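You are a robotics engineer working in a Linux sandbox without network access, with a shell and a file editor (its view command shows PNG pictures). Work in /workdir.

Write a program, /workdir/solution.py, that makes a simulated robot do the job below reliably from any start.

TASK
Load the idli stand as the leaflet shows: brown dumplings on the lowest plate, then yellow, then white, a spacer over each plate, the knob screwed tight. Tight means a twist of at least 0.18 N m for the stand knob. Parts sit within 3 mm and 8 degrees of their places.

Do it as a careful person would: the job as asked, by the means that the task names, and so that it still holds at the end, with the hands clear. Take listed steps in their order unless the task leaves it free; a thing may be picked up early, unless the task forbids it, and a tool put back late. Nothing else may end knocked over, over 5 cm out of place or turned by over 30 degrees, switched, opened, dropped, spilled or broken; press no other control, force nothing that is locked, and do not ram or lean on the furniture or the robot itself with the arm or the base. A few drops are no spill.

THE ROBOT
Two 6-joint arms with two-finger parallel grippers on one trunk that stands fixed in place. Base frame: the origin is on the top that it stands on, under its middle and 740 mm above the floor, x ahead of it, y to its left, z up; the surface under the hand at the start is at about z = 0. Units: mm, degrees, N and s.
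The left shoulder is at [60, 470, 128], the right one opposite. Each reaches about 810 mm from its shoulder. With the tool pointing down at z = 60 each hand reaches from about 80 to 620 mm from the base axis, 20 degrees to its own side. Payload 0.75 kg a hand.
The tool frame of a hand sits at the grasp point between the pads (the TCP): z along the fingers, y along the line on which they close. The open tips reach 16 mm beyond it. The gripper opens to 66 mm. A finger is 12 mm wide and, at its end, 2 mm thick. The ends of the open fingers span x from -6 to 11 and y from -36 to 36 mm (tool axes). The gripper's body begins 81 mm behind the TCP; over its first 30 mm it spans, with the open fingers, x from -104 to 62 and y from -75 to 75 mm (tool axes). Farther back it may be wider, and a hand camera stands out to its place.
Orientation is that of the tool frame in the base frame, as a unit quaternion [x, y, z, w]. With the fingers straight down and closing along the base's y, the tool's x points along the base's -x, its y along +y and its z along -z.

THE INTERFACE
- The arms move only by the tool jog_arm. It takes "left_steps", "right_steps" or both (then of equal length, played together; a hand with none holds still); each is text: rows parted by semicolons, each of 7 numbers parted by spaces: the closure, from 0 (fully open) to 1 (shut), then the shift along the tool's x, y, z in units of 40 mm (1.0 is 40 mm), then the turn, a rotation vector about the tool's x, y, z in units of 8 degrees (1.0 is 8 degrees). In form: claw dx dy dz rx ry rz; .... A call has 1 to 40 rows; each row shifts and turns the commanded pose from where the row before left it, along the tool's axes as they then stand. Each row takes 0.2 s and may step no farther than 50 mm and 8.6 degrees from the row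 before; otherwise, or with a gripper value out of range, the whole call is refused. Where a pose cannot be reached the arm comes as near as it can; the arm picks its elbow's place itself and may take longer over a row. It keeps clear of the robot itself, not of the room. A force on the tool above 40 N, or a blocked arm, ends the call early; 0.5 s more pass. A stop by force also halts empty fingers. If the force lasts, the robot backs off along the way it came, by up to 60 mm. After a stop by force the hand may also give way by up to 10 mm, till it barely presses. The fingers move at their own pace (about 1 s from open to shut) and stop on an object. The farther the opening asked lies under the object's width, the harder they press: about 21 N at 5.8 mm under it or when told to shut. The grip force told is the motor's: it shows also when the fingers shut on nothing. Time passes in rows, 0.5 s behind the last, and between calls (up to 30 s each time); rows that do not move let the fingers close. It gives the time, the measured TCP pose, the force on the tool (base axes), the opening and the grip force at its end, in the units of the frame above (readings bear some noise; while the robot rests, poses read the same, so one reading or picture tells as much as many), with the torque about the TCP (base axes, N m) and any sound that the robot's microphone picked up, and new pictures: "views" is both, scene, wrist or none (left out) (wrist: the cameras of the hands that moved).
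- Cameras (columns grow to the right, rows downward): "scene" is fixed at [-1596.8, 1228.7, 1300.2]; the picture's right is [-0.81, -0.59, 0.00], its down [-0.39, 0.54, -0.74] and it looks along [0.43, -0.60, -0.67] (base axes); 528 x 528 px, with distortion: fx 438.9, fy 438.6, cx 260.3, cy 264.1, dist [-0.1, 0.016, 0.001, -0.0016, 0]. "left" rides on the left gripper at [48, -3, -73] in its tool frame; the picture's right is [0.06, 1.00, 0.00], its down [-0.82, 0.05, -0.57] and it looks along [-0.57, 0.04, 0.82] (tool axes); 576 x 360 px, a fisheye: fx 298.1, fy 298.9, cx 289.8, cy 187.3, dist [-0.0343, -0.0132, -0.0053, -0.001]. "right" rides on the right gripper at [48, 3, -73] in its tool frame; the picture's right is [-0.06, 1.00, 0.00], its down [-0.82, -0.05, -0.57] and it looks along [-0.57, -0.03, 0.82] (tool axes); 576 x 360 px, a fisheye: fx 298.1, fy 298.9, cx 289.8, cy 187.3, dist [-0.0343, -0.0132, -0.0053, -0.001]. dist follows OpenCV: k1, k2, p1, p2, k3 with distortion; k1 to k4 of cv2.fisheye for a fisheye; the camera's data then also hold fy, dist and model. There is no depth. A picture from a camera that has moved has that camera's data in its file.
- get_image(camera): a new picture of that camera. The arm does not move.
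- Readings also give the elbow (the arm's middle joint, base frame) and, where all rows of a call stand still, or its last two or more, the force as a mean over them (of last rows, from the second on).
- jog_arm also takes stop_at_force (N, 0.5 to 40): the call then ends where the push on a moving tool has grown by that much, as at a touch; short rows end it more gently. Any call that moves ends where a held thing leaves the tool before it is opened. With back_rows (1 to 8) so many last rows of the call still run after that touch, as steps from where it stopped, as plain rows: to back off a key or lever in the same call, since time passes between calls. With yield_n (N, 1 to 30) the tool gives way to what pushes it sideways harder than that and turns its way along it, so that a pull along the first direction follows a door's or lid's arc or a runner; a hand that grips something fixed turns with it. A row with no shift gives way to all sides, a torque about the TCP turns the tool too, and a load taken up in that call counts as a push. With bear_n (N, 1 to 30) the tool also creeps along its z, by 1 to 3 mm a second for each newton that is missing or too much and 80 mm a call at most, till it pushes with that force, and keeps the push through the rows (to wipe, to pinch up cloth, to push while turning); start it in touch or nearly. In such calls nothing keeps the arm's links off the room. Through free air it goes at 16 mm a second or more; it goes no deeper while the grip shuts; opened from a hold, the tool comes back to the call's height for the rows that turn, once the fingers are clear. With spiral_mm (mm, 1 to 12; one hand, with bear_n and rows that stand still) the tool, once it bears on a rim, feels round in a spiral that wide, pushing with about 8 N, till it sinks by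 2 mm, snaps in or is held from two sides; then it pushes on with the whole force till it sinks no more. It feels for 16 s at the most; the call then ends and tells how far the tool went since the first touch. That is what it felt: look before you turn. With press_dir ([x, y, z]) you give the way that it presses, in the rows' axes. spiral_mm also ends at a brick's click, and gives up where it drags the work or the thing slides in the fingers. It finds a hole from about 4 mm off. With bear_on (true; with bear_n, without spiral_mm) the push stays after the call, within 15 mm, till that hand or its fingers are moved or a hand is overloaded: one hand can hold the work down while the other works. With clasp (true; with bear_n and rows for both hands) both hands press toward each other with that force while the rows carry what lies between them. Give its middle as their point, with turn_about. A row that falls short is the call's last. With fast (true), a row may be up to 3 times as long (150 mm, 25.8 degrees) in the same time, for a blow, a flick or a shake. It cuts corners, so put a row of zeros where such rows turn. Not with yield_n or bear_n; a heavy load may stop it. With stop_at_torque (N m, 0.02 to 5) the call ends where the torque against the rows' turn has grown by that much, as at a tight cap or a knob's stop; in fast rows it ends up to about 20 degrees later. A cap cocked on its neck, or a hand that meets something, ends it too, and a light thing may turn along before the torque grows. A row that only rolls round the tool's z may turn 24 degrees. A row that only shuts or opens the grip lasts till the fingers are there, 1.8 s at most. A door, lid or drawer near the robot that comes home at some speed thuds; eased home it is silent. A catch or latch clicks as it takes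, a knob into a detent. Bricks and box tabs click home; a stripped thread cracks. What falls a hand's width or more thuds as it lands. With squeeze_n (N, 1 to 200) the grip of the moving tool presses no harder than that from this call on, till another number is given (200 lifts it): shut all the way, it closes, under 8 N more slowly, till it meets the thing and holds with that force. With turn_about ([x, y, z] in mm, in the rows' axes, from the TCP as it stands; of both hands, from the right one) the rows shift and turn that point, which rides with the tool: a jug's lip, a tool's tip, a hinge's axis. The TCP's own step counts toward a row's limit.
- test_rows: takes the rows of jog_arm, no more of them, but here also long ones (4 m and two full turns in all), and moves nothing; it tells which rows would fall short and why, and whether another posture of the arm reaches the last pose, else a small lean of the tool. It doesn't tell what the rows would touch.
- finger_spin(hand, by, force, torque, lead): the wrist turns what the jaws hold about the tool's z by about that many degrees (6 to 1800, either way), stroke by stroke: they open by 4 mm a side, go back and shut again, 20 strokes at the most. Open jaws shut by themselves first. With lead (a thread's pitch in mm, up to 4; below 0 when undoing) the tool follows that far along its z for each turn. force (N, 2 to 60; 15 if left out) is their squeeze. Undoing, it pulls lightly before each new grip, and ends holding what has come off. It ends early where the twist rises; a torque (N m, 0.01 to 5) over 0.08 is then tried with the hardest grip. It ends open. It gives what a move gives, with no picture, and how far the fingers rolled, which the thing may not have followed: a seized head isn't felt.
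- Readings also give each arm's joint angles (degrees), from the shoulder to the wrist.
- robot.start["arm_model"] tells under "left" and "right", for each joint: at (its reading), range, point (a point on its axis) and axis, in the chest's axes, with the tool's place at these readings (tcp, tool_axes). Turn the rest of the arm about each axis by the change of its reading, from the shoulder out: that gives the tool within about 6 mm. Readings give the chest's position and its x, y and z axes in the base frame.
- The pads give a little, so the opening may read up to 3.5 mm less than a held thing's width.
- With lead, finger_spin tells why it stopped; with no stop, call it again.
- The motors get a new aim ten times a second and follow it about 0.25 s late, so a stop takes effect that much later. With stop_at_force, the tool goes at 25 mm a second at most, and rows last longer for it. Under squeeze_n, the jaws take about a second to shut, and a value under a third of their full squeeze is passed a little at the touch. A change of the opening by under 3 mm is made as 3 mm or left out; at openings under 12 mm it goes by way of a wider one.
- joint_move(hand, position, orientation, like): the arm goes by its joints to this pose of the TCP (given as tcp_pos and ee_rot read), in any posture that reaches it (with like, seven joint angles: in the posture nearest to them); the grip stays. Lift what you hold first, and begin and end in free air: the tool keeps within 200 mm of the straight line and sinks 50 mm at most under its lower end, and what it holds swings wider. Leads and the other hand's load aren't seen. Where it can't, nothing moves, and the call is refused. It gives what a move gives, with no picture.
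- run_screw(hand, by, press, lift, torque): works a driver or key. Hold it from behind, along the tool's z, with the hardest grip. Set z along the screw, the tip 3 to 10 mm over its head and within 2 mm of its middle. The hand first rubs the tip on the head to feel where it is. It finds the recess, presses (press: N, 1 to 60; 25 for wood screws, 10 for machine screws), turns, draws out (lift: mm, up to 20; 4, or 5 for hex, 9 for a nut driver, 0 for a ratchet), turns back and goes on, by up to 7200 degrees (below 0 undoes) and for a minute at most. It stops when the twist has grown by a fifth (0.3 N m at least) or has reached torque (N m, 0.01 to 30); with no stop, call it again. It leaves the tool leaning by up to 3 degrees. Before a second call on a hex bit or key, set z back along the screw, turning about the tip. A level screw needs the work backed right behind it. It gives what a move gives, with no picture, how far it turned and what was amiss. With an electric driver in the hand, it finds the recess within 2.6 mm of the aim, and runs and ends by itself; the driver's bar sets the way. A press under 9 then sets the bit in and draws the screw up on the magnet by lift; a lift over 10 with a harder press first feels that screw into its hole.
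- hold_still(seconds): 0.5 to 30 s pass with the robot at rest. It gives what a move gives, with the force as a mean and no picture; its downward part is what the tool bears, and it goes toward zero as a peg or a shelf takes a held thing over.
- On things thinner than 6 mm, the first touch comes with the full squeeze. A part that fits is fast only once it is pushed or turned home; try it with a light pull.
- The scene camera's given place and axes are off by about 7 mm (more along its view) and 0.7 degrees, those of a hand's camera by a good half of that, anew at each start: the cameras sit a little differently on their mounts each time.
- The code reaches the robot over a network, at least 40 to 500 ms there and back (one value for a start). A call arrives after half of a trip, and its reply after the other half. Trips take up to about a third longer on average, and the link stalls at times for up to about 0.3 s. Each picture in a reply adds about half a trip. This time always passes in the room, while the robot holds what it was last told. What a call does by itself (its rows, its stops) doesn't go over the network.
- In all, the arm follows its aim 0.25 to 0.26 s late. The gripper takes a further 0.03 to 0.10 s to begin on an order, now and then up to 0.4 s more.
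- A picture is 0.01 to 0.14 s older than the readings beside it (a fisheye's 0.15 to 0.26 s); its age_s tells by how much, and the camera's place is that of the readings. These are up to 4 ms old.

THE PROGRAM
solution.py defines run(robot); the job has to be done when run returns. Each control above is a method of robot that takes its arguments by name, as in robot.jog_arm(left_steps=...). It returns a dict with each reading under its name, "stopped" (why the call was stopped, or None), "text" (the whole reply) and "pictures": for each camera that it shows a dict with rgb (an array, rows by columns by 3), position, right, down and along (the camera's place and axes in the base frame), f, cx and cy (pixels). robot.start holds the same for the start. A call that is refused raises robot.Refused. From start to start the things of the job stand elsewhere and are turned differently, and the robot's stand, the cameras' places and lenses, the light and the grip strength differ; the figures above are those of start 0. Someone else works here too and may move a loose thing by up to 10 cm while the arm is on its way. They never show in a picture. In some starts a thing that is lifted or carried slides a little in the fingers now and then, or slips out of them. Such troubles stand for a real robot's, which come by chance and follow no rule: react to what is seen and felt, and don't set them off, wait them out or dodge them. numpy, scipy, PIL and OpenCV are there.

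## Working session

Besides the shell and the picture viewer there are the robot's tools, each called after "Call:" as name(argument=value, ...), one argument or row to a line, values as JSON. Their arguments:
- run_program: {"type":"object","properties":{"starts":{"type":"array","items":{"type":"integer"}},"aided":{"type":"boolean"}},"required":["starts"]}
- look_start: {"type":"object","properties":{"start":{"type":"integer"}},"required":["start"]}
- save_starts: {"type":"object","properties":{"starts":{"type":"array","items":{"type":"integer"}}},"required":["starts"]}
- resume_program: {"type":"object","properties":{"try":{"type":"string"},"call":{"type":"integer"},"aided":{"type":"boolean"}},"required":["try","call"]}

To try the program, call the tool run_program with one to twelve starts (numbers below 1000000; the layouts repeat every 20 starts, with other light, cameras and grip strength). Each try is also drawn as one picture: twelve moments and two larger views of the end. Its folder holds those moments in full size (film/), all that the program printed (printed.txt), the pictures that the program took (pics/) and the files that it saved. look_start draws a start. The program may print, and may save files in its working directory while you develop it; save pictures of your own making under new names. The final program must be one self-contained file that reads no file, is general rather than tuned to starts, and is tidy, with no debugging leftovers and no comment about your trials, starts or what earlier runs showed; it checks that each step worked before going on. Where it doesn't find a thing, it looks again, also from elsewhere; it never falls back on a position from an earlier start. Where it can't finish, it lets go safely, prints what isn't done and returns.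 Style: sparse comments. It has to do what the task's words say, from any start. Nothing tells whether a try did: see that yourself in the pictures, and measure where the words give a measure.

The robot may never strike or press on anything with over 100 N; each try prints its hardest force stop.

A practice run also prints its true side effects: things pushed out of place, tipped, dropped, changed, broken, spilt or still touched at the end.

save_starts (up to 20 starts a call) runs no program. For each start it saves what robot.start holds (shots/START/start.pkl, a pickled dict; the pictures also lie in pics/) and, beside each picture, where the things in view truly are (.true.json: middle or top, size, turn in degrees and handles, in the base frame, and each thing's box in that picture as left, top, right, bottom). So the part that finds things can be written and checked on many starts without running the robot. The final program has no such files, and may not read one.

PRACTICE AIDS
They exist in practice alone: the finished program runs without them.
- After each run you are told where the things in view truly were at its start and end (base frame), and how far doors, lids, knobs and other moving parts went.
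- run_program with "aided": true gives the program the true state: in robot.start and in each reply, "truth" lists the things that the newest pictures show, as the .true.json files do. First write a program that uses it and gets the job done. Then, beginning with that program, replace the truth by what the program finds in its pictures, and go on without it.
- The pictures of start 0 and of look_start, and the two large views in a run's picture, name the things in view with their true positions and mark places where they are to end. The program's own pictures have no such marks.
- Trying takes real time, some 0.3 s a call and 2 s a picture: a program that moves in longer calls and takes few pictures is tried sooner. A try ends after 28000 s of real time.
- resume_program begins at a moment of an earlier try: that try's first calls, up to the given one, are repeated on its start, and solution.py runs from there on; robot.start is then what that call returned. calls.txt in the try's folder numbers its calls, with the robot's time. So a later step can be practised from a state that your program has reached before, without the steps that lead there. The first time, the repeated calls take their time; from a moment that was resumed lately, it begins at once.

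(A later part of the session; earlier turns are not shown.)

```bash
cd /workdir; cat src/h_scene.py
```

```text
# ---------------------------------------------------------------- the bench

ROBOT = [(0, 0, 58, 100), (0, 0, 28, 900), *((x, y, 75, 190) for x, y, _ in SHOULDER.values())]
PARK = {"left": np.array([250.0, 330, 250, -35, 0]), "right": np.array([270.0, -330, 250, 35, 0])}
SEEN_BY = {"left": ("finger", "plate", "stand"), "right": ("finger", "plate", "stand", "dumpling", "spacer", "knob")}
NEEDED = {"stand": 1, "plate": 3, "brown": 3, "yellow": 3, "white": 3, "spacer": 3, "knob": 1}
SHADES = {"brown": np.array([4.62, 0.25, -0.22]), "yellow": np.array([4.93, 0.21, -0.84]), "white": np.array([5.32, 0.03, -0.11])}
HEADINGS = np.arange(-220.0, 221.0, 5.0)


def best(values):
    return np.unravel_index(values.argmax(), values.shape)


class Bench:
    """What is known of the things on the bench, and the ways to look at them and to move among them."""

    def __init__(self, robot):
        self.robot = robot
        self.left, self.right = Arm(robot, "left"), Arm(robot, "right")
        self.loose, self.stack, self.views, self.places, self.dismissed = [], [], [], [], []
        self.hints, self.leaflet, self.cast, self.bias = {}, 465.0, np.zeros(3), None
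        self.dice = np.random.default_rng(2)

    def all(self, kind):
        return [thing for thing in self.loose if thing.kind == kind]

    def name(self, thing):
        """A dumpling's colour, or the kind of another thing."""
        if thing.kind != "dumpling":
            return thing.kind
        return min(SHADES, key=lambda name: norm((SHADES[name] + self.cast - thing.shade) * [0.25, 1, 0.6]))

    def surplus(self, name):
        return sum(self.name(thing) == name for thing in self.loose + self.stack) - NEEDED[name]

    @property
    def top(self):
        """The highest plate on the stand, or the bare stand."""
        return [thing for thing in self.stack if thing.kind in ("stand", "plate")][-1]

    @property
    def filling(self):
        """The dumplings in the highest plate's wells."""
        return [thing for thing in self.stack[self.stack.index(self.top):] if thing.kind == "dumpling"]

    def axis(self, z):
        return np.r_[self.stack[0].p[:2], z]

    def off_axis(self, p):
        return norm(p - self.axis(p[2])) if self.stack else np.inf

    def other(self, arm):
        return self.left if arm is self.right else self.right

    def arm_for(self, kind):
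        return self.left if kind == "plate" else self.right

    def forget(self, thing):
        self.hints[thing.kind] = thing.p.copy()
        for things in (self.loose, self.stack):
            if thing in things:
                things.remove(thing)

    def doubt(self, thing, reason):
        """Mark a thing for a close look and break off the step."""
        self.forget(thing)
        self.loose.append(thing)
        thing.doubtful, thing.troubles = True, thing.troubles + 1
        raise Trouble("the %s %s" % (thing.kind, reason))

    # Moving

    def room(self, arm, without=()):
        posts = [post for thing in self.loose + self.stack if thing not in without for post in posts_of(thing)]
        if not self.stack and not self.all("stand") and not self.right.hold:
            posts.append((340, -30, 190, ROD_TOP))
        return Room(posts + ROBOT, self.leaflet, self.other(arm))

    def travel(self, arm, goal, opening=None):
        """Go to a stance by a free way; the fingers close before it, or open after it."""
        if opening is not None and arm.width > opening + 2:
            arm.grip(opening)
        room, hand = self.room(arm), hand_points(arm.width, arm.hold.load if arm.hold else None)
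        route = room.route(arm, arm.stance(), np.array(goal, float), hand)
        if route is None:
            raise Trouble("there is no free way for the %s hand" % arm.side)
        dbg('route', arm.side, len(route), np.array(goal))
        for start, end in zip(route, route[1:]):
            gap = room.clearance(arm, arm.line(start, end), hand).min()
            arm.go(end, np.clip(7 * gap, 80, 150 if arm.hold else 200))
        if opening is not None and arm.width < opening - 2:
            arm.grip(opening)

    def viewpoint(self, arm, target, heading, pitch, distance):
        """The free stance nearest to the wish from which the target shows in the open part of the picture."""
        changes = [0, -15, 15, -35, 35], [0, 6, -6, 12, 20, 30, 40], [0, 25, 50, 90, 140, -30, -70], [0, 7, 14, -7]
        grid = np.stack(np.meshgrid(*changes), -1).reshape(-1, 4)
        grid = grid[np.argsort(np.abs(grid) @ [1 / 15, 1 / 6, 1 / 25, 1 / 8])]
        heading += bearing(target - SHOULDER[arm.side])
        headings, pitches, distances, slants = (grid + [heading, pitch, distance, 21]).T
        offsets = distances[:, None] * turn(1, np.radians(-slants))[..., 2] + [48, 0, -73]
        stances = np.c_[target - np.einsum("nij,nj->ni", facing(headings, pitches), offsets), headings, pitches]
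        room, hand = self.room(arm), hand_points(FULL_OPEN)
        for stance in stances[(joint_room(arm.joints(stances)) > 1.5) & (stances[:, 2] > target[2] + 75)]:
            if room.clearance(arm, arm.joints(stance), hand)[0] > 22:
                return stance
        raise Trouble("there is no place for the %s hand to look from" % arm.side)

    def look_at(self, arm, target, heading, pitch, distance):
        """A view of the target, or None. The heading counts from the line between the shoulder and the target."""
        try:
            self.travel(arm, self.viewpoint(arm, np.array(target, float), heading, pitch, distance), FULL_OPEN)
        except Trouble:
            dbg('no view', arm.side, np.array(target), heading, pitch, distance)
            return None
        return arm.look()

    def merits(self, arm, thing, without, rise, pitches=None):
        """How well each pitch and heading suits a grip on a thing that is also to be raised."""
        grip = GRIP[thing.kind]
        pitches = np.array(grip.pitches if pitches is None else pitches)
        grasps = grasp_at(thing, HEADINGS, pitches[:, None]).reshape(-1, 5)
        raised = grasps + rise * RAISE
        if rise > 60:
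            grasps[:, 2] = np.maximum(grasps[:, 2], ROD_TOP - 100)
        q = arm.joints(np.array([grasps, ahead(grasps, -grip.approach), raised]))
        fit = (joint_room(q) > 0).all(0) & (np.abs(np.diff(q, axis=0)) < 1.3).all((0, 2)) & (np.abs(grasps[:, 3] - np.degrees(q[0, :, 0])) < 175)
        room = self.room(arm, without)
        room.posts = room.posts[(norm(room.posts[:, :2] - thing.p[:2], axis=1) < 360) & (room.posts[:, 3] > thing.floor + 11)]
        merit = np.full(len(grasps), -np.inf)
        if fit.any():
            gap = np.min([room.clearance(arm, angles[fit], hand_points(grip.wide - 6), floor=-10) for angles in q], 0)
            swing, _, bend, twist, wrist, roll = np.abs(np.moveaxis(np.degrees(q[:, fit]), -1, 0))
            strain = np.maximum([swing - 64, np.abs(bend - 82) - 54, 30 - wrist], 0).sum(0) / 5 + twist / 40 + roll / 90
            merit[fit] = np.where(gap > 6, np.minimum(gap, 16) - strain.max(0), -np.inf)
        return merit.reshape(-1, len(HEADINGS)) - 0.2 * np.arange(len(pitches))[:, None]

    def choose(self, arm, thing, target, rise):
        """Headings for taking a thing and for setting it at the target, and the pitch for both."""
        take, put = (self.merits(arm, at, [thing] + self.stack[:int(self.off_axis(at.p) < 5)], height)
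                     for at, height in ((thing, 45), (target, rise)))
        total = take[:, :, None] + put[:, None, :]
        twist = HEADINGS - HEADINGS[:, None]
        if thing.kind in ("plate", "stand"):
            total[:, np.abs(wrap(twist + thing.yaw - target.yaw, 120 if thing.kind == "plate" else 720)) > 2.6] = -np.inf
        k, i, j = best(total - np.abs(twist) / 120)
        dbg('choose', arm.side, thing.kind, take[k, i], put[k, j], HEADINGS[i], HEADINGS[j], GRIP[thing.kind].pitches[k])
        if not np.isfinite(total[k, i, j]):
            raise Trouble("the %s hand has no good grip on the %s" % (arm.side, thing.kind))
        return HEADINGS[i], HEADINGS[j], GRIP[thing.kind].pitches[k]

    # Finding the loose things

    def survey(self):
        """Look over the bench from many places, which also tells the arms' errors."""
        calibration = Calibration([self.left, self.right])

        def study(arm, target, heading, pitch, distance):
            view = self.look_at(arm, target, heading, pitch, distance)
            if view:
                self.views.append(view)
                calibration.study(view, 27, SEEN_BY[arm.side])
                calibration.solve()
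                self.loose = calibration.believed(1)

        for arm in (self.left, self.right):
            arm.follow(np.linspace(arm.q, arm.joints(PARK[arm.side]), 30)[1:], 200)
            arm.learn(np.abs(arm.way) > 0.9, 0.6)
        study(self.left, (270, 310, 16), 27, -20, 320)
        study(self.left, (340, 180, 16), -4, -15, 320)
        study(self.left, (330, -20, 0), 0, 5, 320)
        plates = sorted((t.p for t in self.all("plate")), key=lambda p: p[1]) or [(320, 250, 4)]
        for k, heading, pitch in ((0, -15, 30), (0, -60, -20), (1, 25, 20), (2, 75, 0), (2, -40, -25)):
            study(self.left, plates[k % len(plates)], heading, pitch, 185)
        self.travel(self.left, PARK["left"])
        study(self.right, (290, -290, 20), -38, -20, 320)
        study(self.right, (400, -270, 20), -30, -15, 300)
        middle = np.median([t.p for t in self.all("dumpling")] or [(310, -275, 4)], 0)
        for shift, heading, pitch in (((110, -30, 0), -92, -5), ((20, 50, 0), -24, 0), ((100, 0, 0), 34, 15), ((90, -20, 0), 70, -20)):
            study(self.right, middle + shift, heading, pitch, 200)
        study(self.right, (280, 140, 0), 10, 20, 300)
        study(self.right, (330, -20, 0), 6, 5, 310)
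        calibration.marks, calibration.sightings = [], []
        for view in self.views:
            view.update()
            calibration.study(view, 8, SEEN_BY[view.arm.side])
        calibration.solve()
        self.loose = calibration.believed(2)
        self.stack = self.all("stand")
        self.loose = [t for t in self.loose if t.kind != "stand"]
        self.loose = [t for t in self.loose if t.kind != "dumpling" or all(norm(t.p - k.p) > 20 for k in self.all("knob"))]
        self.leaflet = np.median([t.p[0] for t in self.all("spacer")] or [420]) + 45
        self.cast = np.median([t.shade - SHADES[self.name(t)] for t in self.all("dumpling")] or [self.cast], 0)
        self.places = [Thing(t.kind, t.p) for t in self.loose]
        self.prune(self.views)

    def prune(self, views):
        """Where too many things of a sort are known, forget those whose places now show empty."""
        for thing in list(self.loose):
            if self.surplus(self.name(thing)) > 0:
                fits = [fit_outline(view, thing, [1.5, 1.5, 0, 0, 0, 0]) for view in views
                        if view.arm is self.arm_for(thing.kind) and norm(view.p - thing.p) < 330]
                scores = [fit.score for fit in fits if fit.seen > 0.8]
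                dbg('prune', thing.kind, thing.p, np.array(scores))
                if scores and scores[-1] < 0.4:
                    self.forget(thing)

    def strangers(self, view, kind):
        """What may be things of this kind that are not known yet, on the top plate or on the bench."""
        found = []
        plates = [thing for thing in self.stack if thing.kind == "plate"]
        if plates and kind in SMALL:
            found = [t for t in suspects(view, kind, self.top.p[2] + 5) if 15 < self.off_axis(t.p) < 76]
        for thing in suspects(view, kind, TRAY_FLOOR):
            ray = (thing.middle - view.p) / (thing.middle - view.p)[2]
            hidden = any(self.off_axis(view.p + ray * (plate.p[2] + SHEET - view.p[2])) < 76 for plate in plates)
            if not hidden and (thing.p[0] < self.leaflet or abs(thing.p[1]) > 330):
                found.append(thing)
        known = [t.middle for t in self.loose + self.stack + self.dismissed if (t.kind in SMALL) == (kind in SMALL)]
        return [t for t in found if all(norm(np.cross(p - view.p, unit(t.middle - view.p))) > 20 for p in known)]

    def examine(self, thing):
        """Look at a doubtful thing from several sides; note how it stands or lies, or forget it."""
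        arm, start = self.arm_for(thing.kind), self.dice.uniform(-15, 15)
        views = [self.look_at(arm, thing.middle, start + heading, pitch, 190) for heading, pitch in ((0, -8), (-55, 12), (55, 12))]
        views = [view for view in views if view]
        found = len(views) > 1 and (plate_pose if thing.kind == "plate" else small_pose)(views, thing)
        dbg('examine', thing.kind, thing.p, len(views), *([found.p, found.floor, found.tilt, found.lean, found.score, found.shade, tr(found)] if found else []))
        others = [other for other in self.loose + self.stack if other is not thing]
        if not found or found.floor < -8 or any(norm(found.middle - other.middle) < 12 for other in others):
            self.forget(thing)
            self.dismissed.append(thing)
            return False
        thing.p, thing.R, thing.shade, thing.doubtful = found.p, found.R, found.shade, False
        self.prune(views)
        return True

    def search(self, kind):
        """Look for a missing thing, first where it was last known and then farther round."""
        arm, self.dismissed = self.arm_for(kind), []
        usual = {"plate": (300, 250, 0), "stand": (340, -30, 0)}.get(kind, (330, -240, 0))
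        hint = self.hints.get(kind, np.array(usual)) * [1, 1, 0]
        for k, spot in enumerate(hint + np.vstack([np.zeros((2, 3)), circle(110, 0, 6), circle(220, 0, 9)])):
            spot = np.r_[np.clip(spot[0], 140, self.leaflet), spot[1], self.top.p[2] if self.off_axis(spot) < 76 else 10]
            view = self.look_at(arm, spot, (-35, 40)[k % 2] + self.dice.uniform(-15, 15), -8, 270)
            for thing in self.strangers(view, kind)[:4] if view else []:
                if kind == "stand":
                    self.stack = [thing]
                    return
                self.loose.append(thing)
                thing.doubtful = True
                if self.examine(thing):
                    return
        raise Trouble("a %s is not to be found" % kind)

    def bare(self, points):
        """Whether most pictures show at these points the colour that the table has round the stand."""
        ring = np.vstack([values[seen, 1:] for values, seen in (view.sample(self.axis(0) + circle(72)) for view in self.views)])
        samples = [view.sample(points) for view in self.views]
        votes = sum(seen * np.where(norm(values[..., 1:] - np.median(ring, 0), axis=-1) < 0.3, 1, -1) for values, seen in samples)
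        return (votes > 0) | (norm(points - self.axis(0), axis=-1) < 66)

    # Keeping track of the stand

    def sight(self, view):
        """The top plate or the bare stand as a view shows it, or None."""
        top = self.top
        z, radius, part = (2, 60, OUTLINE["stand"][0]) if top.kind == "stand" else (SHEET, 76, circle(76, SHEET, 96))
        found = fit_outline(view, top, [2, 2, 0, 0, 0, 0], [part])
        if found.score < 0.7:
            for middle, _ in round_things(view, top.p[2] + z, radius, False, 0.25)[:4]:
                if norm((middle - top.p)[:2]) < 125 and abs(tint(view, middle + circle(0.75 * radius))[1]) < 0.25:
                    other = fit_outline(view, Thing(top.kind, middle - z * UP, top.R), [2, 2, 0, 0, 0, 0], [part])
                    found = other if other.score > found.score + 0.1 else found
        holes = top.kind == "plate" and fit_holes(view, found)
        if not holes and (found.score < 0.55 or found.seen < 0.3):
            dbg('no sight', view.arm.side, found.score, found.seen)
            return None
        if top.kind == "plate":
            start = Thing("plate", [*(holes or found).p[:2], top.p[2]], turn(2, np.radians((holes or found).yaw)))
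            found = fit_outline(view, start, [1, 1, 0, 1.2, 1.2, 1])
        dbg('sight', view.arm.side, top.kind, found.p - top.p, found.score, found.seen, found.yaw, holes and int(holes.score), holes and holes.p[2] - top.p[2], tr(found))
        return found

    def shift_stack(self, shift):
        for thing in self.stack:
            thing.p[:2] += shift[:2]

    def note_top(self, view):
        """Take the stand's place from a view, if that shows it."""
        found, top = self.sight(view), self.top
        if found:
            self.shift_stack(found.at(14 * UP) - self.axis(0))
            top.p, top.R = found.p, found.R
            for dumpling in self.filling:
                dumpling.p, dumpling.R = top.at(WELLS[dumpling.well]), top.R
        return bool(found)

    def locate(self, arm):
        """Look at the stand from close by and note where it is; gives the view."""
        for heading, pitch, distance in ((0, 0, 240), (-35, 0, 320), (35, -10, 340)):
            view = self.look_at(arm, self.top.p, heading, pitch, distance)
            if view and self.note_top(view):
                return view
        if len(self.stack) == 1:
            self.forget(self.stack[0])
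        raise Trouble("the stand is not to be seen")

    def stand_by(self, arm):
        """Put an idle hand out of the way, where it has the stand in view."""
        stance = self.viewpoint(arm, self.top.p, 0, 22, 480)
        if norm(stance - arm.stance()) > 25:
            self.travel(arm, stance, FULL_OPEN)

    def prepare(self, arm):
        """Locate the stand for the working hand, and note how differently the idle hand sees it; gives the close view."""
        self.stand_by(self.other(arm))
        view = self.locate(arm)
        seen = self.sight(self.other(arm).look())
        self.bias = seen.p - self.top.p if seen and norm(seen.p - self.top.p) < 15 else None
        return view

    def watch(self, arm):
        """Follow the stand with the idle hand's camera; gives how far it has moved."""
        found = self.bias is not None and self.sight(arm.look())
        shift = found.p - self.bias - self.top.p if found else np.zeros(3)
        if norm(shift) < 3:
            return 0.0
        self.shift_stack(shift)
        return norm(shift)
```

```bash
cd /workdir; cat src/a_head.py src/b_arm.py src/c_view.py
```

```text
"""Load the idli stand: three plates, each with three dumplings and a spacer, then the knob."""
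from collections import namedtuple
from contextlib import suppress
from functools import cached_property

import cv2
import numpy as np
from scipy import ndimage
from scipy.optimize import least_squares
from scipy.spatial import cKDTree
from scipy.spatial.transform import Rotation

UP = np.array([0.0, 0.0, 1.0])
norm = np.linalg.norm


class Trouble(Exception):
    """A step could not be done."""


# ---------------------------------------------------------------- kinematics

SHOULDER = {"left": np.array([60.0, 470.0, 128.0]), "right": np.array([60.0, -470.0, 128.0])}
UPPER, FORE, HAND = 305.94, 300.0, 199.8
Q_LOW = np.radians([-74, -68, 17, -160, 16, -168])
Q_HIGH = np.radians([74, 76, 145, 160, 117, 168])
LEVER = np.array([500.0, 500.0, 400.0, 200.0, 200.0, 90.0])


def turn(axis, angle):
    angle = np.asarray(angle, float)
    i, j = (axis + 1) % 3, (axis + 2) % 3
    R = np.zeros(angle.shape + (3, 3))
    R[..., axis, axis] = 1
    R[..., i, i] = R[..., j, j] = np.cos(angle)
    R[..., j, i] = np.sin(angle)
    R[..., i, j] = -np.sin(angle)
    return R


def rotvec(v):
    return Rotation.from_rotvec(v).as_matrix()


def facing(heading, pitch):
    """Tool axes with level jaws; a positive pitch points the fingers toward the heading."""
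    return turn(2, np.radians(heading)) @ turn(1, np.radians(180.0 - pitch))


def level(heading):
    return np.array([np.cos(np.radians(heading)), np.sin(np.radians(heading)), 0.0])


def bearing(v):
    return np.degrees(np.arctan2(v[1], v[0]))


def wrap(angle, period=360.0):
    return (angle + period / 2) % period - period / 2


def forward(side, q):
    """TCP, tool axes, elbow and wrist for one set of joint angles or for many."""
    q = np.asarray(q)
    R = turn(2, q[..., 0]) @ turn(1, q[..., 1])
    elbow = SHOULDER[side] + UPPER * R[..., 2]
    R = R @ turn(1, q[..., 2])
    wrist = elbow + FORE * R[..., 2]
    R = R @ turn(2, q[..., 3]) @ turn(1, q[..., 4]) @ turn(2, q[..., 5])
    return wrist + HAND * R[..., 2], R, elbow, wrist


def inverse(side, p, R):
    w = np.asarray(p) - HAND * R[..., 2] - SHOULDER[side]
    out = np.hypot(w[..., 0], w[..., 1])
    bend = np.arccos(np.clip((out**2 + w[..., 2]**2 - UPPER**2 - FORE**2) / (2 * UPPER * FORE), -1, 1))
    lean = np.arctan2(out, w[..., 2]) - np.arctan2(FORE * np.sin(bend), UPPER + FORE * np.cos(bend))
    swing = np.arctan2(w[..., 1], w[..., 0])
    M = np.swapaxes(turn(2, swing) @ turn(1, lean + bend), -1, -2) @ R
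    return np.stack([swing, lean, bend, np.arctan2(M[..., 1, 2], M[..., 0, 2]),
                     np.arccos(np.clip(M[..., 2, 2], -1, 1)), np.arctan2(M[..., 2, 1], -M[..., 2, 0])], -1)


# An arm's errors: a small turn before each joint, shift of its base, link lengths and sag under its weight;
# then the shift and turn of its camera on the mount, the picture's centre and the focal length (per cent).
DOUBT = np.array([0.5, 0.5, 0.7, 0.25, 0.35, 0.05, 0.25, 0.35, 0.25, 0.15, 0.05, 2.5, 0.15, 2.0, 0.05, 0.15, 0.05, 2.5,
                  3.5, 3.5, 2.0, 1.0, 1.0, 0.4, 0.4, 3.5, 3.5, 3.5, 0.35, 0.35, 0.2, 1.2, 1.2, 0.15])


def true_pose(side, q, errors):
    """Where the tool truly is when the joints read q."""
    q = np.array(q, float)
    q[..., 1] += np.radians(errors[23]) * np.sin(q[..., 1])
    q[..., 2] += np.radians(errors[24]) * (np.sin(q[..., 1] + q[..., 2]) - 0.8)
    skews = rotvec(np.radians(errors[:18]).reshape(6, 3))
    p, R = SHOULDER[side] + errors[18:21], np.eye(3)
    for k, (axis, length) in enumerate(zip((2, 1, 1, 2, 1, 2), (0, UPPER + errors[21], FORE + errors[22], 0, 0, HAND))):
        R = R @ skews[k] @ turn(axis, q[..., k])
        p = p + length * R[..., 2]
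    return p, R


def joint_room(q):
    """Degrees left to the nearest joint limit."""
    return np.degrees(np.minimum(q - Q_LOW, Q_HIGH - q).min(-1))


# ---------------------------------------------------------------- arms

FULL_OPEN = 66.1
RAISE = np.array([0, 0, 1.0, 0, 0])
FRICTION = np.radians([0.24, 0.48, 0.36, 0.03, 0.02, 0.16])


class Arm:
    """One arm. A stance is the tool's true x, y, z, heading and pitch, with the jaws level."""

    def __init__(self, robot, side):
        self.robot, self.side = robot, side
        self.errors = np.zeros(len(DOUBT))
        self.closure, self.hold, self.barred = 0.0, None, []
        self.note(robot.start)
        self.restart()

    def note(self, reply):
        self.reply = reply
        self.read_p = np.array(reply[self.side + "_tcp_pos"], float)
        self.read_R = Rotation.from_quat(reply[self.side + "_ee_rot"]).as_matrix()
        self.q = inverse(self.side, self.read_p, self.read_R)
        self.width = float(reply[self.side + "_gripper_width"])

    def restart(self):
        self.command, self.goal, self.way = self.q, self.q, np.zeros(6)

    def pose(self, q=None):
        return true_pose(self.side, self.q if q is None else q, self.errors)

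    def joints(self, stances):
        """The joint readings at which the tool truly has these stances."""
        stances = np.asarray(stances, float)
        q = ideal = inverse(self.side, stances[..., :3], facing(stances[..., 3], stances[..., 4]))
        for _ in range(4):
            q = q + wrap(ideal - inverse(self.side, *self.pose(q)), 2 * np.pi)
        return q

    def stance(self):
        p, R = self.pose(self.goal)
        swing = np.degrees(self.goal[0])
        heading = swing + wrap(bearing(R[:, 1]) - 90 - swing)
        return np.r_[p, heading, np.degrees(np.arctan2(R[:, 2] @ level(heading), -R[2, 2]))]

    def line(self, start, end):
        return self.joints(np.linspace(start, end, int(norm((end - start) * [1, 1, 1, 2.5, 2.5]) / 9) + 2))

    def steps(self, commands):
        p, R = forward(self.side, commands)[:2]
        back = np.swapaxes(R[:-1], 1, 2)
        shifts = np.einsum("nij,nj->ni", back, np.diff(p, axis=0))
        return np.c_[shifts / 40, Rotation.from_matrix(back @ R[1:]).as_rotvec(degrees=True) / 8]

    def send(self, commands, **options):
        """Play joint commands as rows of tool steps."""
        commands = np.vstack([self.command, commands])
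        steps = self.steps(commands)
        pieces = (np.maximum(norm(steps[:, :3], axis=1) / 1.2, norm(steps[:, 3:], axis=1) / 1.03) + 1).astype(int)
        commands = np.vstack([np.linspace(a, b, n + 1)[1:] for a, b, n in zip(commands, commands[1:], pieces)])
        for first in range(0, len(commands), 40):
            part = np.vstack([self.command, commands[first:first + 40]])
            rows = "; ".join(" ".join("%.5f" % v for v in (self.closure, *step)) for step in self.steps(part))
            self.note(self.robot.jog_arm(**{self.side + "_steps": rows}, **options))
            self.command = part[-1]
            short = any(key.startswith(self.side + " hand out of reach") for key in self.reply)
            if self.reply["stopped"] or short:
                reason = self.reply["stopped"] or "out of reach"
                dbg('HALT', reason, [self.reply[k] for k in self.reply if 'reach' in k])
                if short or "arm on" in reason:
                    self.barred.append(self.q)
                self.note(self.robot.hold_still(seconds=0.5))
                self.restart()
                raise Trouble("the %s hand was stopped: %s" % (self.side, reason))

    def follow(self, path, speed):
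        """Run along joint waypoints, easing in and out and leading each joint by its friction."""
        path = np.vstack([self.goal, path])
        steps = self.steps(path)
        length = np.r_[0, np.cumsum(np.maximum(40 * norm(steps[:, :3], axis=1), 40 * norm(steps[:, 3:], axis=1)) + 1e-6)]
        count = int(np.ceil(length[-1] / (0.2 * speed))) + 2
        pace = np.minimum(np.minimum(np.arange(1, count + 1) / 2, np.arange(count, 0, -1) / 2.5), 1)
        at = np.cumsum(pace) / pace.sum() * length[-1]
        points = np.stack([np.interp(at, length, path[:, j]) for j in range(6)], 1)
        ways = np.clip(np.diff(np.vstack([path[0], points]), axis=0) * LEVER / 0.05, -1, 1)
        self.goal, self.way = path[-1], ways[-1]
        self.send(points + FRICTION * ways)

    def go(self, stance, speed=100.0, free=True):
        path = self.line(self.stance(), np.array(stance, float))[1:]
        if np.abs(np.diff(np.vstack([self.goal, path]), axis=0)).max() > 0.6 or path[-1, 2] < 0.15:
            raise Trouble("the %s arm can't make a straight move" % self.side)
        self.follow(path, speed)
        if free:
            self.learn(np.abs(self.way) > 0.9, 0.5)

    def learn(self, moved, gain):
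        """The commanded pose and the load aren't told: infer their offset from where the joints came to rest."""
        lag = self.q - self.command
        self.command = self.command + gain * np.where(moved, lag + FRICTION * self.way, lag - np.clip(lag, -FRICTION, FRICTION))

    def miss(self):
        return self.pose()[0] - self.pose(self.goal)[0]

    def settle(self, tolerance, slack=1.0):
        """Work the joints through their friction till the tool is at the goal; its height may be off by the slack."""
        stance = self.stance()
        for k in range(11):
            self.goal = self.joints(stance + np.clip(self.pose()[0][2] - stance[2], -slack, slack) * RAISE)
            if norm(self.miss()) < tolerance * (1 + 0.1 * k) and norm(self.pose()[1] - self.pose(self.goal)[1]) < 0.022:
                dbg('settled', k)
                return
            error = self.goal - self.q
            active = np.abs(error) * LEVER > 0.5 * tolerance
            self.way = np.where(active, np.sign(error), 0)
            self.send((self.goal + FRICTION * self.way)[None])
            self.learn(active, 0.4)

    def roll(self, angle):
        """Turn the wrist alone; gives the twist about the vertical that it then feels."""
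        step = np.radians([0, 0, 0, 0, 0, angle])
        self.goal = self.goal + step
        self.send(self.command + np.linspace(0 * step, step, int(abs(angle) / 8.2) + 2)[1:])
        return self.reply[self.side + "_moment"][2]

    def grip(self, opening, squeeze=200):
        self.closure = float(np.clip(1 - opening / FULL_OPEN, 0, 1))
        self.send(self.command[None], squeeze_n=squeeze)

    def look(self):
        self.note(self.robot.hold_still(seconds=0.5))
        return View(self, self.robot.get_image(camera=self.side)["pictures"][self.side])

# ---------------------------------------------------------------- pictures

def slab(*corners):
    return np.array([(x, y, z) for x, ys, z in corners for y in ys], float)


FINGERTIP = slab((7.8, (0.4, 1.6), 16), (-2.5, (0.4, 1.6), 16), (12.1, (2.9, 12.5), -6), (-10, (2.6, 9.4), -6))
FINGER = [slab((7.8, (0.4, 1.6), 16), (-2.5, (0.4, 1.6), 16), (16.4, (5.4, 23.4), -28), (-27, (7.6, 27), -56)),
          slab((16.4, (5.4, 23.4), -28), (26.1, (7, 30), -45.6), (21.2, (7, 36), -58.7), (-27, (7.6, 27), -56), (-6, (4, 40), -75))]


class View:
    """A hand camera's picture, with the geometry to go between pixels and the base frame."""

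    def __init__(self, arm, picture):
        self.arm, self.q, self.width = arm, arm.q, arm.width
        self.given_focal = np.array([picture["f"], picture["fy"]], float)
        self.middle = np.array([picture["cx"], picture["cy"]], float)
        self.dist = np.array(picture["dist"], float)
        axes = Rotation.from_matrix(np.stack([picture["right"], picture["down"], picture["along"]], 1)).as_matrix()
        self.mount_p = arm.read_R.T @ (np.array(picture["position"], float) - arm.read_p)
        self.mount_R = arm.read_R.T @ axes
        r, g, b = cv2.split(np.log(np.asarray(picture["rgb"], np.float32)[..., :3] + 16))
        self.image = cv2.merge([(r + g + b) / 3, r - g, b - g])
        self.update()

    def update(self):
        errors = self.arm.errors
        self.tool_p, self.tool_R = self.arm.pose(self.q)
        self.p = self.tool_p + self.tool_R @ (self.mount_p + errors[25:28])
        self.R = self.tool_R @ rotvec(np.radians(errors[28:31])) @ self.mount_R
        self.centre, self.focal = self.middle + errors[31:33], self.given_focal * (1 + errors[33] / 100)
        self.__dict__.pop("clear", None)

    def bend(self, angle):
        a = angle * angle
        return 1 + a * (self.dist[0] + a * (self.dist[1] + a * (self.dist[2] + a * self.dist[3])))

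    def lens(self, local):
        r = np.hypot(local[..., 0], local[..., 1]) + 1e-9
        angle = np.minimum(np.arctan2(r, local[..., 2]), 1.5)
        return local[..., :2] * (angle * self.bend(angle) / r)[..., None]

    def project(self, points):
        return self.centre + self.focal * self.lens((np.asarray(points, float) - self.p) @ self.R)

    def rays(self, pixels):
        xy = (np.asarray(pixels, float) - self.centre) / self.focal
        r = angle = norm(xy, axis=-1) + 1e-9
        for _ in range(8):
            angle = r / self.bend(angle)
        return np.concatenate([xy * (np.sin(angle) / r)[..., None], np.cos(angle)[..., None]], -1) @ self.R.T

    def on_level(self, pixels, z):
        rays = self.rays(pixels)
        return self.p + rays * ((z - self.p[2]) / np.minimum(rays[..., 2:], -0.02))

    def both_fingers(self, pieces):
        return [(piece + [0, self.width / 2, 0]) * [1, sign, 1] for piece in pieces for sign in (1, -1)]

    @cached_property
    def clear(self):
        """Where the picture is free of the fingers."""
        clear = np.zeros(self.image.shape[:2], np.uint8)
        cv2.circle(clear, tuple(int(v) for v in self.middle), 286, 1, -1)
        for piece in self.both_fingers(FINGER):
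            points = outline(self, Thing("finger", self.tool_p, self.tool_R), [piece], 240)[0]
            cv2.fillPoly(clear, [np.int32(self.project(points).round())], 0)
        return cv2.erode(clear, np.ones((7, 7), np.uint8), borderValue=0).astype(np.float32)

    def pick(self, pixels, image=None):
        """The picture's values at these pixels, and whether each is in free view."""
        flat = np.clip(pixels, -9, 999).astype(np.float32).reshape(-1, 2)
        count = len(flat)
        flat = np.pad(flat, ((0, -count % 256), (0, 0))).reshape(-1, 256, 2)
        image = self.image if image is None else image
        values = cv2.remap(image, flat, None, cv2.INTER_LINEAR, borderMode=cv2.BORDER_REPLICATE)
        seen = cv2.remap(self.clear, flat, None, cv2.INTER_LINEAR) > 0.99
        shape = pixels.shape[:-1]
        return values.reshape(flat.size // 2, -1)[:count].reshape(shape + (-1,)), seen.ravel()[:count].reshape(shape)

    def sample(self, points):
        return self.pick(self.project(points))

    def sees(self, points):
        return self.sample(np.atleast_2d(points))[1]

    def edges(self, blur):
        """The colour gradient's structure tensor: xx - yy, 2 xy and xx + yy."""
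        smooth = cv2.GaussianBlur(self.image, (0, 0), blur) * np.float32([1.0, 1.6, 0.8])
        dx, dy = cv2.Sobel(smooth, -1, 1, 0) * (blur / 8), cv2.Sobel(smooth, -1, 0, 1) * (blur / 8)
        xx, xy, yy = (dx * dx).sum(2), (dx * dy).sum(2), (dy * dy).sum(2)
        return cv2.merge([xx - yy, 2 * xy, xx + yy])

    @cached_property
    def fine_edges(self):
        return self.edges(0.9)

    @cached_property
    def edge_ways(self):
        tensor = cv2.GaussianBlur(self.edges(1.2), (0, 0), 1.2)
        return tensor[..., :2] / (tensor[..., 2:] + 0.03**2)

    @cached_property
    def line_ways(self):
        smooth = cv2.GaussianBlur(self.image[..., 0], (0, 0), 1.1)
        xx, yy, xy = (cv2.Sobel(smooth, -1, i, j) / 4 for i, j in ((2, 0), (0, 2), (1, 1)))
        tensor = cv2.GaussianBlur(cv2.merge([(xx - yy) * (xx + yy), 2 * xy * (xx + yy), xx * xx + yy * yy + 2 * xy * xy]), (0, 0), 1.5)
        return tensor[..., :2] / (tensor[..., 2:] + 0.004**2)

    @cached_property
    def spots(self):
        """Pixels and strengths of small dark blobs."""
        layers = []
        for blur in (1.0, 1.5, 2.2, 3.3, 5.0):
            smooth = cv2.GaussianBlur(self.image[..., 0], (0, 0), blur)
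            xx, yy, xy = (cv2.Sobel(smooth, -1, i, j) / 4 for i, j in ((2, 0), (0, 2), (1, 1)))
            layers.append(((xx + yy) / 2 - np.hypot((xx - yy) / 2, xy)) * blur**2)
        layers = np.array(layers)
        best = layers.max(0)
        v, u = np.nonzero((best == cv2.dilate(best, np.ones((5, 5)))) & (best > 0.04) & (self.clear > 0))
        k = layers[:, v, u].argmax(0)
        top = best[v, u]
        shift = [np.clip((a - b) / (2 * (a + b - 2 * top) - 1e-9), -1, 1)
                 for a, b in ((layers[k, v, u - 1], layers[k, v, u + 1]), (layers[k, v - 1, u], layers[k, v + 1, u]))]
        return np.c_[u + shift[0], v + shift[1]], top
```

```bash
cd /workdir; cat src/d_find.py
```

```text
# ---------------------------------------------------------------- finding things

def circle(radius, z=0.0, count=48, start=0.0):
    a = np.radians(start) + np.arange(count) * 2 * np.pi / count
    return np.c_[radius * np.cos(a), radius * np.sin(a), np.full(count, float(z))]


def lathe(*profile):
    return np.vstack([circle(radius, z) for z, radius in profile])


# Each thing's frame has its origin in the middle of its foot. Outlines are lists of convex point sets.
TRAY_FLOOR = 4.0
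SHEET, HUB_TOP = 12.0, 28.0
WELLS = circle(41, 2, 3, 60)
HOLES = np.vstack([np.array([(48, 0, SHEET), (66, 0, SHEET), (58, 10, SHEET), (58, -10, SHEET)]) @ turn(2, a).T
                   for a in np.radians([0, 120, 240])])
ROD_TOP = 184.0
REACH = 40
MIDDLE = {"plate": 23.0, "dumpling": 14.0, "spacer": 11.0, "knob": 15.0, "stand": 0.0}
OUTLINE = {
    "plate": [lathe((SHEET, 9), (HUB_TOP, 9)), circle(9, HUB_TOP), circle(4.4, HUB_TOP), circle(76, SHEET, 96),
              *(circle(30, SHEET) + well * [1, 1, 0] for well in WELLS), *(circle(2, 0, 12) + hole for hole in HOLES)],
    "dumpling": [lathe((0, 11), (3, 15), (8, 17.6), (13, 18.3), (19, 17), (25, 13), (31, 6.5), (36.5, 1.5))],
    "spacer": [lathe((0, 9.5), (22, 9.5)), circle(9.5, 22), circle(5.5, 22)],
    "knob": [np.vstack([circle(16, 8, 8), circle(16, 22, 8)]), circle(15.5, 22.5, 8)],
    "stand": [lathe((0, 60), (3, 60)), lathe((30, 4), (170, 4))],
}
UNDERSIDE = {"spacer": [circle(9.5), circle(5.5)], "knob": [lathe((0, 9), (8, 9)), circle(4.5)]}
PLEATS = lathe((6, 17), (10, 18.2), (14, 18.3), (18, 17.3), (22, 15.3), (26, 12), (30, 7.6), (33, 4.6))
# The small things: the radius of a ball like each, how plain its ring has to be, and the tilts at which it lies if it falls.
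Small = namedtuple("Small", "radius ring tilts")
SMALL = {"dumpling": Small(17.8, 0.58, [128]), "spacer": Small(11.5, 0.42, [90]), "knob": Small(14.5, 0.5, [90, 180])}


class Thing:
    def __init__(self, kind, p, R=None, score=0.0):
        self.kind, self.p, self.score = kind, np.array(p, float), score
        self.R = np.eye(3) if R is None else R
        self.shade, self.seen = np.zeros(3), 1.0
        self.doubtful, self.troubles, self.well = False, 0, None

    @property
    def yaw(self):
        return bearing(self.R[:, 0])

    @property
    def tilt(self):
        return np.degrees(np.arccos(np.clip(self.R[2, 2], -1, 1)))

    @property
    def lying(self):
        return self.tilt > 35

    @property
    def lean(self):
        """The bearing toward which a fallen thing has tipped."""
        return bearing(self.R @ level(67.5)) - 90

    @property
    def middle(self):
        return self.at(MIDDLE[self.kind] * UP)

    @property
    def floor(self):
        """The height of its lowest point."""
        if self.kind not in SMALL:
            return self.p[2]
        return self.at(np.vstack(OUTLINE[self.kind] + UNDERSIDE.get(self.kind, [])))[:, 2].min()

    def at(self, points):
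        return self.p + np.asarray(points, float) @ self.R.T


def unit(v):
    return v / (norm(v, axis=-1, keepdims=True) + 1e-12)


def outline(view, thing, parts, most=90):
    """Points on the outlines of a thing's parts as the view sees them, and the normals there in the picture."""
    points, ahead = [], []
    for part in parts:
        cloud = thing.at(part)
        along = unit(unit(cloud - view.p).mean(0))
        side = unit(np.cross(along, view.R[:, 1]))
        flat = (cloud - view.p) @ np.c_[side, np.cross(along, side)] / np.maximum((cloud - view.p) @ along, 1)[:, None]
        hull = cv2.convexHull(np.float32(1000 * flat), returnPoints=False)[:, 0]
        ring = cloud[np.r_[hull, hull[0]]]
        length = np.r_[0, np.cumsum(norm(np.diff(view.project(ring), axis=0), axis=1) + 1e-6)]
        at = np.linspace(0, length[-1], int(np.clip(length[-1] / 2, 16, most)), endpoint=False)
        for out, shift in ((points, 0), (ahead, 0.3)):
            out.append(np.stack([np.interp(at + shift, length, ring[:, k]) for k in range(3)], 1))
    points = np.vstack(points)
    tangents = unit(view.project(np.vstack(ahead)) - view.project(points))
    return points, tangents[:, ::-1] * [1, -1]


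def shifted(thing, step, pivot):
    """The thing moved by a shift and a turn (degrees) about a point."""
    spin = rotvec(np.radians(step[3:]))
    moved = Thing(thing.kind, pivot + spin @ (thing.p - pivot) + step[:3], spin @ thing.R, thing.score)
    moved.shade = thing.shade
    return moved


def edge_strips(view, thing, parts, spread, pivot, scale):
    """For points on a thing's outline: how far each way of being off moves them, and the edge strength across them."""
    if parts is None:
        parts = OUTLINE[thing.kind]
        if (view.p - thing.middle) @ thing.R[:, 2] < 0:
            parts = parts[:1] + UNDERSIDE.get(thing.kind, [])
    points, normals = outline(view, thing, parts)
    pixels = view.project(points)
    slopes = np.stack([((view.project(points + 0.01 * (s[:3] + np.cross(np.radians(s[3:]), points - pivot))) - pixels)
                        * normals).sum(1) * 100 for s in spread])
    reach = int(np.clip(2.5 * scale * norm(slopes, axis=0).max() + 3, 4, REACH))
    tensor, seen = view.pick(pixels[:, None] + normals[:, None] * np.arange(-reach, reach + 0.1, 0.5)[:, None], view.fine_edges)
    seen |= thing.kind == "finger"
    across = tensor[..., 0] * (normals[:, :1]**2 - normals[:, 1:]**2) + tensor[..., 1] * 2 * normals[:, :1] * normals[:, 1:]
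    strength = np.sqrt(np.maximum(across, 0)) * seen
    strength /= ndimage.maximum_filter1d(strength, 13, axis=1) * 0.8 + 0.03
    return slopes.T, *(np.pad(a, ((0, 0), (2 * (REACH - reach),) * 2), "edge") for a in (np.where(seen, strength, 0.3), seen))


def fit_outline(views, thing, spread, parts=None, pivot=None):
    """Lay a thing's outline on the edges in one view or several. The rows of spread are the ways in which it may be off."""
    spread = np.diag(spread)[np.array(spread) > 0] if np.ndim(spread) == 1 else np.array(spread, float)
    pivot = thing.p if pivot is None else pivot
    dice = np.random.default_rng(0)
    best, fitted = np.zeros(len(spread)), thing
    for scale in (1.0, 0.3):
        strips = [edge_strips(view, fitted, parts, spread, pivot, scale) for view in np.atleast_1d(views)]
        slopes, strength, seen = (np.vstack(a) for a in zip(*strips))
        rows = np.arange(len(slopes))
        start, cloud = best.copy(), best + dice.normal(size=(1500, len(spread))) * scale
        for _ in range(6):
            at = np.clip(((cloud - start) @ slopes.T + REACH) * 2, 0, 4 * REACH - 0.001)
            low = at.astype(int)
            values = strength[rows, low] * (low + 1 - at) + strength[rows, low + 1] * (at - low)
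            order = np.argsort(0.004 * (cloud**2).sum(1) - values.mean(1))[:25]
            best, elite = cloud[order[0]], cloud[order]
            cloud = np.vstack([best, best + dice.normal(size=(300, 25)) @ (elite - best) / 6])
        fitted = shifted(thing, best @ spread, pivot)
    visible = seen[rows, low[order[0]]]
    fitted.seen = visible.mean()
    fitted.score = values[order[0]][visible].mean() if visible.sum() > 5 else 0.0
    return fitted


def round_things(view, z, radius, ball, least):
    """Places at height z where the picture shows a ring of this radius, the best first."""
    step, span = min(max(radius / 8, 1.5), 3.0), max(1.3 * (view.p[2] - z), 10)
    x, y = (view.p[k] + np.arange(-span, span, step) for k in (0, 1))
    grid = np.stack(np.broadcast_arrays(x[:, None], y, z), -1)
    rays = unit(grid - view.p)
    use = view.sample(grid)[1] & (rays[..., 2] < -0.55) & (np.abs(grid[..., 0] - 340) < 240) & (np.abs(grid[..., 1]) < 560)
    if not use.any():
        return []
    normal = rays[use] if ball else UP[None]
    one = unit(np.cross(normal, [0, 1, 0]))
    a = circle(radius, count=20)
    pixels = view.project(grid[use][:, None] + a[:, :1] * one[:, None] + a[:, 1:2] * np.cross(normal, one)[:, None])
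    t = unit(np.roll(pixels, -1, 1) - np.roll(pixels, 1, 1))
    ways, seen = view.pick(pixels, view.edge_ways)
    agree = ways[..., 0] * (t[..., 1]**2 - t[..., 0]**2) - ways[..., 1] * 2 * t[..., 0] * t[..., 1]
    score = np.zeros(use.shape)
    score[use] = (agree * seen).sum(1) / np.maximum(seen.sum(1), 15)
    peaks = (score == ndimage.maximum_filter(score, int(1.5 * radius / step))) & (score > least)
    return [(grid[peaks][k], score[peaks][k]) for k in np.argsort(-score[peaks])[:20]]


def tint(view, points):
    """Median brightness, red and blue at these points."""
    values, seen = view.sample(points)
    return np.median(values[seen], 0) if seen.any() else np.full(3, np.nan)


def coloured_like(kind, shade):
    bright, red, blue = shade
    if kind == "dumpling":
        return red > -0.13 and bright > 3.7
    if kind == "spacer":
        return red > -0.1 and blue < -0.35
    return abs(red) < 0.25 and abs(blue) < 0.3 and (kind != "knob" or bright < 4.7)


def plates_in(view, foot):
    """Plates with their foot at this height, known by their holes: (plate, hole numbers, pixels)."""
    pixels = view.spots[0][np.argsort(-view.spots[1])[:160]]
    pixels = pixels[view.rays(pixels)[:, 2] < -0.4]
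    pattern = HOLES[:, 0] + 1j * HOLES[:, 1]
    found = []
    while len(pixels) >= 6:
        flat = view.on_level(pixels, foot + SHEET)[:, :2] @ [1, 1j]
        tree = cKDTree(np.c_[flat.real, flat.imag])
        gaps = flat - flat[:, None]
        scales, middles = [], []
        for k in range(4):
            factor = gaps / (pattern[k + 4] - pattern[k])
            i, j = np.nonzero(np.abs(np.abs(factor) - 1) < 0.1)
            scales.append(factor[i, j])
            middles.append(flat[i] - factor[i, j] * pattern[k])
        guesses = np.concatenate(middles)[:, None] + np.concatenate(scales)[:, None] * pattern
        if not len(guesses):
            break
        misses = tree.query(np.stack([guesses.real, guesses.imag], -1), distance_upper_bound=6)[0]
        guess = guesses[np.exp(-(misses / 2.5)**2).sum(1).argmax()]
        guess = np.c_[guess.real, guess.imag]
        basis = np.c_[HOLES[:, :2], np.ones(12)]
        for limit in (5.0, 2.5, 1.6):
            miss, index = tree.query(guess)
            hit = miss < limit
            if hit.sum() < 6:
                return found
            mapping = np.linalg.lstsq(basis[hit], tree.data[index[hit]], rcond=None)[0]
            guess = basis @ mapping
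        yaw = np.arctan2(mapping[0, 1] - mapping[1, 0], mapping[0, 0] + mapping[1, 1])
        plate = Thing("plate", [*mapping[2], foot], turn(2, yaw), hit.sum())
        inside = np.abs(flat - mapping[2] @ [1, 1j]) < 74
        bore = norm(view.on_level(view.spots[0], foot + HUB_TOP)[:, :2] - plate.p[:2], axis=1).min() < 4
        if hit.sum() + 2 * bore >= 8 and inside.sum() < 50 and abs(tint(view, plate.at(circle(40, SHEET)))[1]) < 0.25:
            found.append((plate, np.nonzero(hit)[0], pixels[index[hit]]))
        pixels = pixels[~inside]
    return found


def fit_holes(view, plate):
    """The plate turned and laid on the holes that show round its middle, at the height that their spread tells; or None."""
    flat = view.on_level(view.spots[0], plate.p[2] + SHEET)[:, :2] @ [1, 1j]
    middle, pattern = plate.p[:2] @ [1, 1j], HOLES[:, :2] @ [1, 1j]
    flat = np.r_[flat[np.abs(flat - middle) < 76], middle]
    spins = np.exp(1j * np.radians(plate.yaw + np.arange(-60, 60)))
    gaps = np.abs((middle + spins[:, None] * pattern)[..., None] - flat).min(2)
    spin = spins[np.exp(-(gaps / 2.5)**2).sum(1).argmax()]
    for limit in (4.0, 2.0, 1.3):
        gaps = np.abs((middle + spin * pattern)[:, None] - flat)
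        hit = gaps.min(1) < limit
        if hit.sum() < 5:
            return None
        middle, spin = np.linalg.lstsq(np.c_[np.ones(12), pattern][hit], flat[gaps.argmin(1)[hit]], rcond=None)[0]
    p = view.p + ([middle.real, middle.imag, plate.p[2] + SHEET] - view.p) / abs(spin)
    return Thing("plate", p - SHEET * UP, turn(2, np.angle(spin)), hit.sum())


def patch(view, middle, radius):
    """Points on a disc that faces the camera."""
    one = unit(np.cross(middle - view.p, [0, 1, 0]))
    other = np.cross(unit(middle - view.p), one)
    a = np.vstack([circle(radius * k / 3, count=6 * k) for k in (1, 2, 3)])
    return middle + a[:, :1] * one + a[:, 1:2] * other


def dumplings_in(view, foot):
    found = []
    for middle, _ in round_things(view, foot + 16, 17.8, True, 0.3):
        inner, seen = view.sample(patch(view, middle, 13))
        if seen.mean() < 0.8 or any(norm(middle[:2] - other.p[:2]) < 33 for other in found):
            continue
        shade = np.median(inner[seen], 0)
        if not coloured_like("dumpling", shade) or np.percentile(inner[seen, 1], 10) < shade[1] - 0.2:
            continue
        thing = fit_outline(view, Thing("dumpling", [*middle[:2], foot]), [1.5, 1.5, 0, 0, 0, 0])
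        thing.shade = shade
        if thing.score > 0.68:
            found.append(thing)
    return found


def spacers_in(view, foot):
    found = []
    for middle in view.on_level(view.spots[0][view.spots[1] > 0.12], foot + 21):
        ring, seen = view.sample(middle + circle(7.5, 1, 16))
        if (middle - view.p)[2] / norm(middle - view.p) < -0.5 and (seen & (ring[:, 1] > 0.02) & (ring[:, 2] < -0.4)).sum() > 11:
            thing = fit_outline(view, Thing("spacer", [*middle[:2], foot]), [1, 1, 0, 0, 0, 0])
            if thing.score > 0.7 and all(norm(thing.p - other.p) > 15 for other in found):
                found.append(thing)
    return found


def knobs_in(view, foot):
    found = []
    for middle, _ in round_things(view, foot + 15, 16.5, True, 0.2):
        inner, seen = view.sample(middle + np.vstack([circle(5, 8, 6), circle(11, 8, 12)]))
        around = tint(view, patch(view, middle, 26)[18:])
        shade = np.median(inner, 0)
        if seen.mean() > 0.8 and np.ptp(inner[seen, 0]) < 0.6 and shade[0] < around[0] - 0.1 and abs(shade[1]) < 0.25 and abs(shade[2]) < 0.3:
            found.append(fit_outline(view, Thing("knob", [*middle[:2], foot]), [1.5, 1.5, 0, 0, 0, 12]))
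    return [thing for thing in sorted(found, key=lambda thing: -thing.score)[:1] if thing.score > 0.63]


def stands_in(view):
    found = []
    for middle, _ in round_things(view, 2.0, 60.0, False, 0.3)[:4]:
        if abs(tint(view, middle + circle(45))[1]) < 0.25:
            found.append(fit_outline(view, Thing("stand", [*middle[:2], 0]), [2, 2, 0, 0, 0, 0], OUTLINE["stand"][:1]))
    return [thing for thing in sorted(found, key=lambda thing: -thing.score)[:1] if thing.score > 0.63 and thing.seen > 0.6]


def suspects(view, kind, floor):
    """What may be things of this kind on this level, upright or fallen."""
    if kind == "plate":
        return [found[0] for found in plates_in(view, floor)]
    if kind == "stand":
        return stands_in(view)
    radius, ring, _ = SMALL[kind]
    return [Thing(kind, middle - MIDDLE[kind] * UP) for middle, _ in round_things(view, floor + radius, radius, True, ring)
            if coloured_like(kind, tint(view, patch(view, middle, 0.7 * radius)))]


def pleats(view, dumpling):
    """How well the fine lines in a picture run along the pleats of a dumpling in this pose."""
    points = dumpling.at(PLEATS)
    here, on = points[:-48], points[48:]
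    along = unit(view.project(on) - view.project(here))
    ways, seen = view.pick(view.project(here), view.line_ways)
    agree = ways[:, 0] * (along[:, 1]**2 - along[:, 0]**2) - ways[:, 1] * 2 * along[:, 0] * along[:, 1]
    face = (unit(here - dumpling.middle) * unit(view.p - here)).sum(1)
    return (agree * seen * np.maximum(face - 0.45, 0)) @ norm(PLEATS[:-48, :2], axis=1) / 300


def small_pose(views, thing):
    """How a small thing stands or lies, by its outline in several views and a dumpling's pleats."""
    kind, (radius, _, tilts) = thing.kind, SMALL[thing.kind]
    ball = lathe(*[(MIDDLE[kind] + radius * np.sin(a), radius * np.cos(a)) for a in np.linspace(-1.5, 1.5, 13)])
    middle = fit_outline(views, thing, [3, 3, 4, 0, 0, 0], [ball]).middle
    fits = []
    for tilt, lean in [(0, 0), (0, 22.5)] + [(tilt, lean) for tilt in tilts for lean in range(0, 360, 24)]:
        R = turn(2, np.radians(lean)) @ turn(1, np.radians(tilt)) @ turn(2, np.radians(22.5))
        fits.append(fit_outline(views, Thing(kind, middle - MIDDLE[kind] * R[:, 2], R), [1.5, 1.5, 1.5, 0, 0, 7], pivot=middle))
    found = max(fits, key=lambda fit: fit.score + (kind == "dumpling" and np.mean([pleats(view, fit) for view in views])))
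    found.shade = np.nanmedian([tint(view, patch(view, found.middle, 0.7 * radius)) for view in views], 0)
    return found if found.score > 0.55 and coloured_like(kind, found.shade) else None


def plate_pose(views, plate):
    """How a plate lies, by its holes in the view that shows most of them."""
    seen = [(view, *found) for view in views for found in plates_in(view, plate.p[2]) if norm(found[0].p - plate.p) < 35]
    if not seen:
        return None
    view, plate, numbers, pixels = max(seen, key=lambda found: len(found[2]))
    step = least_squares(lambda step: (view.project(shifted(plate, step, plate.p).at(HOLES[numbers])) - pixels).ravel(),
                         np.zeros(6), loss="soft_l1", f_scale=0.5).x
    return shifted(plate, step, plate.p)
```

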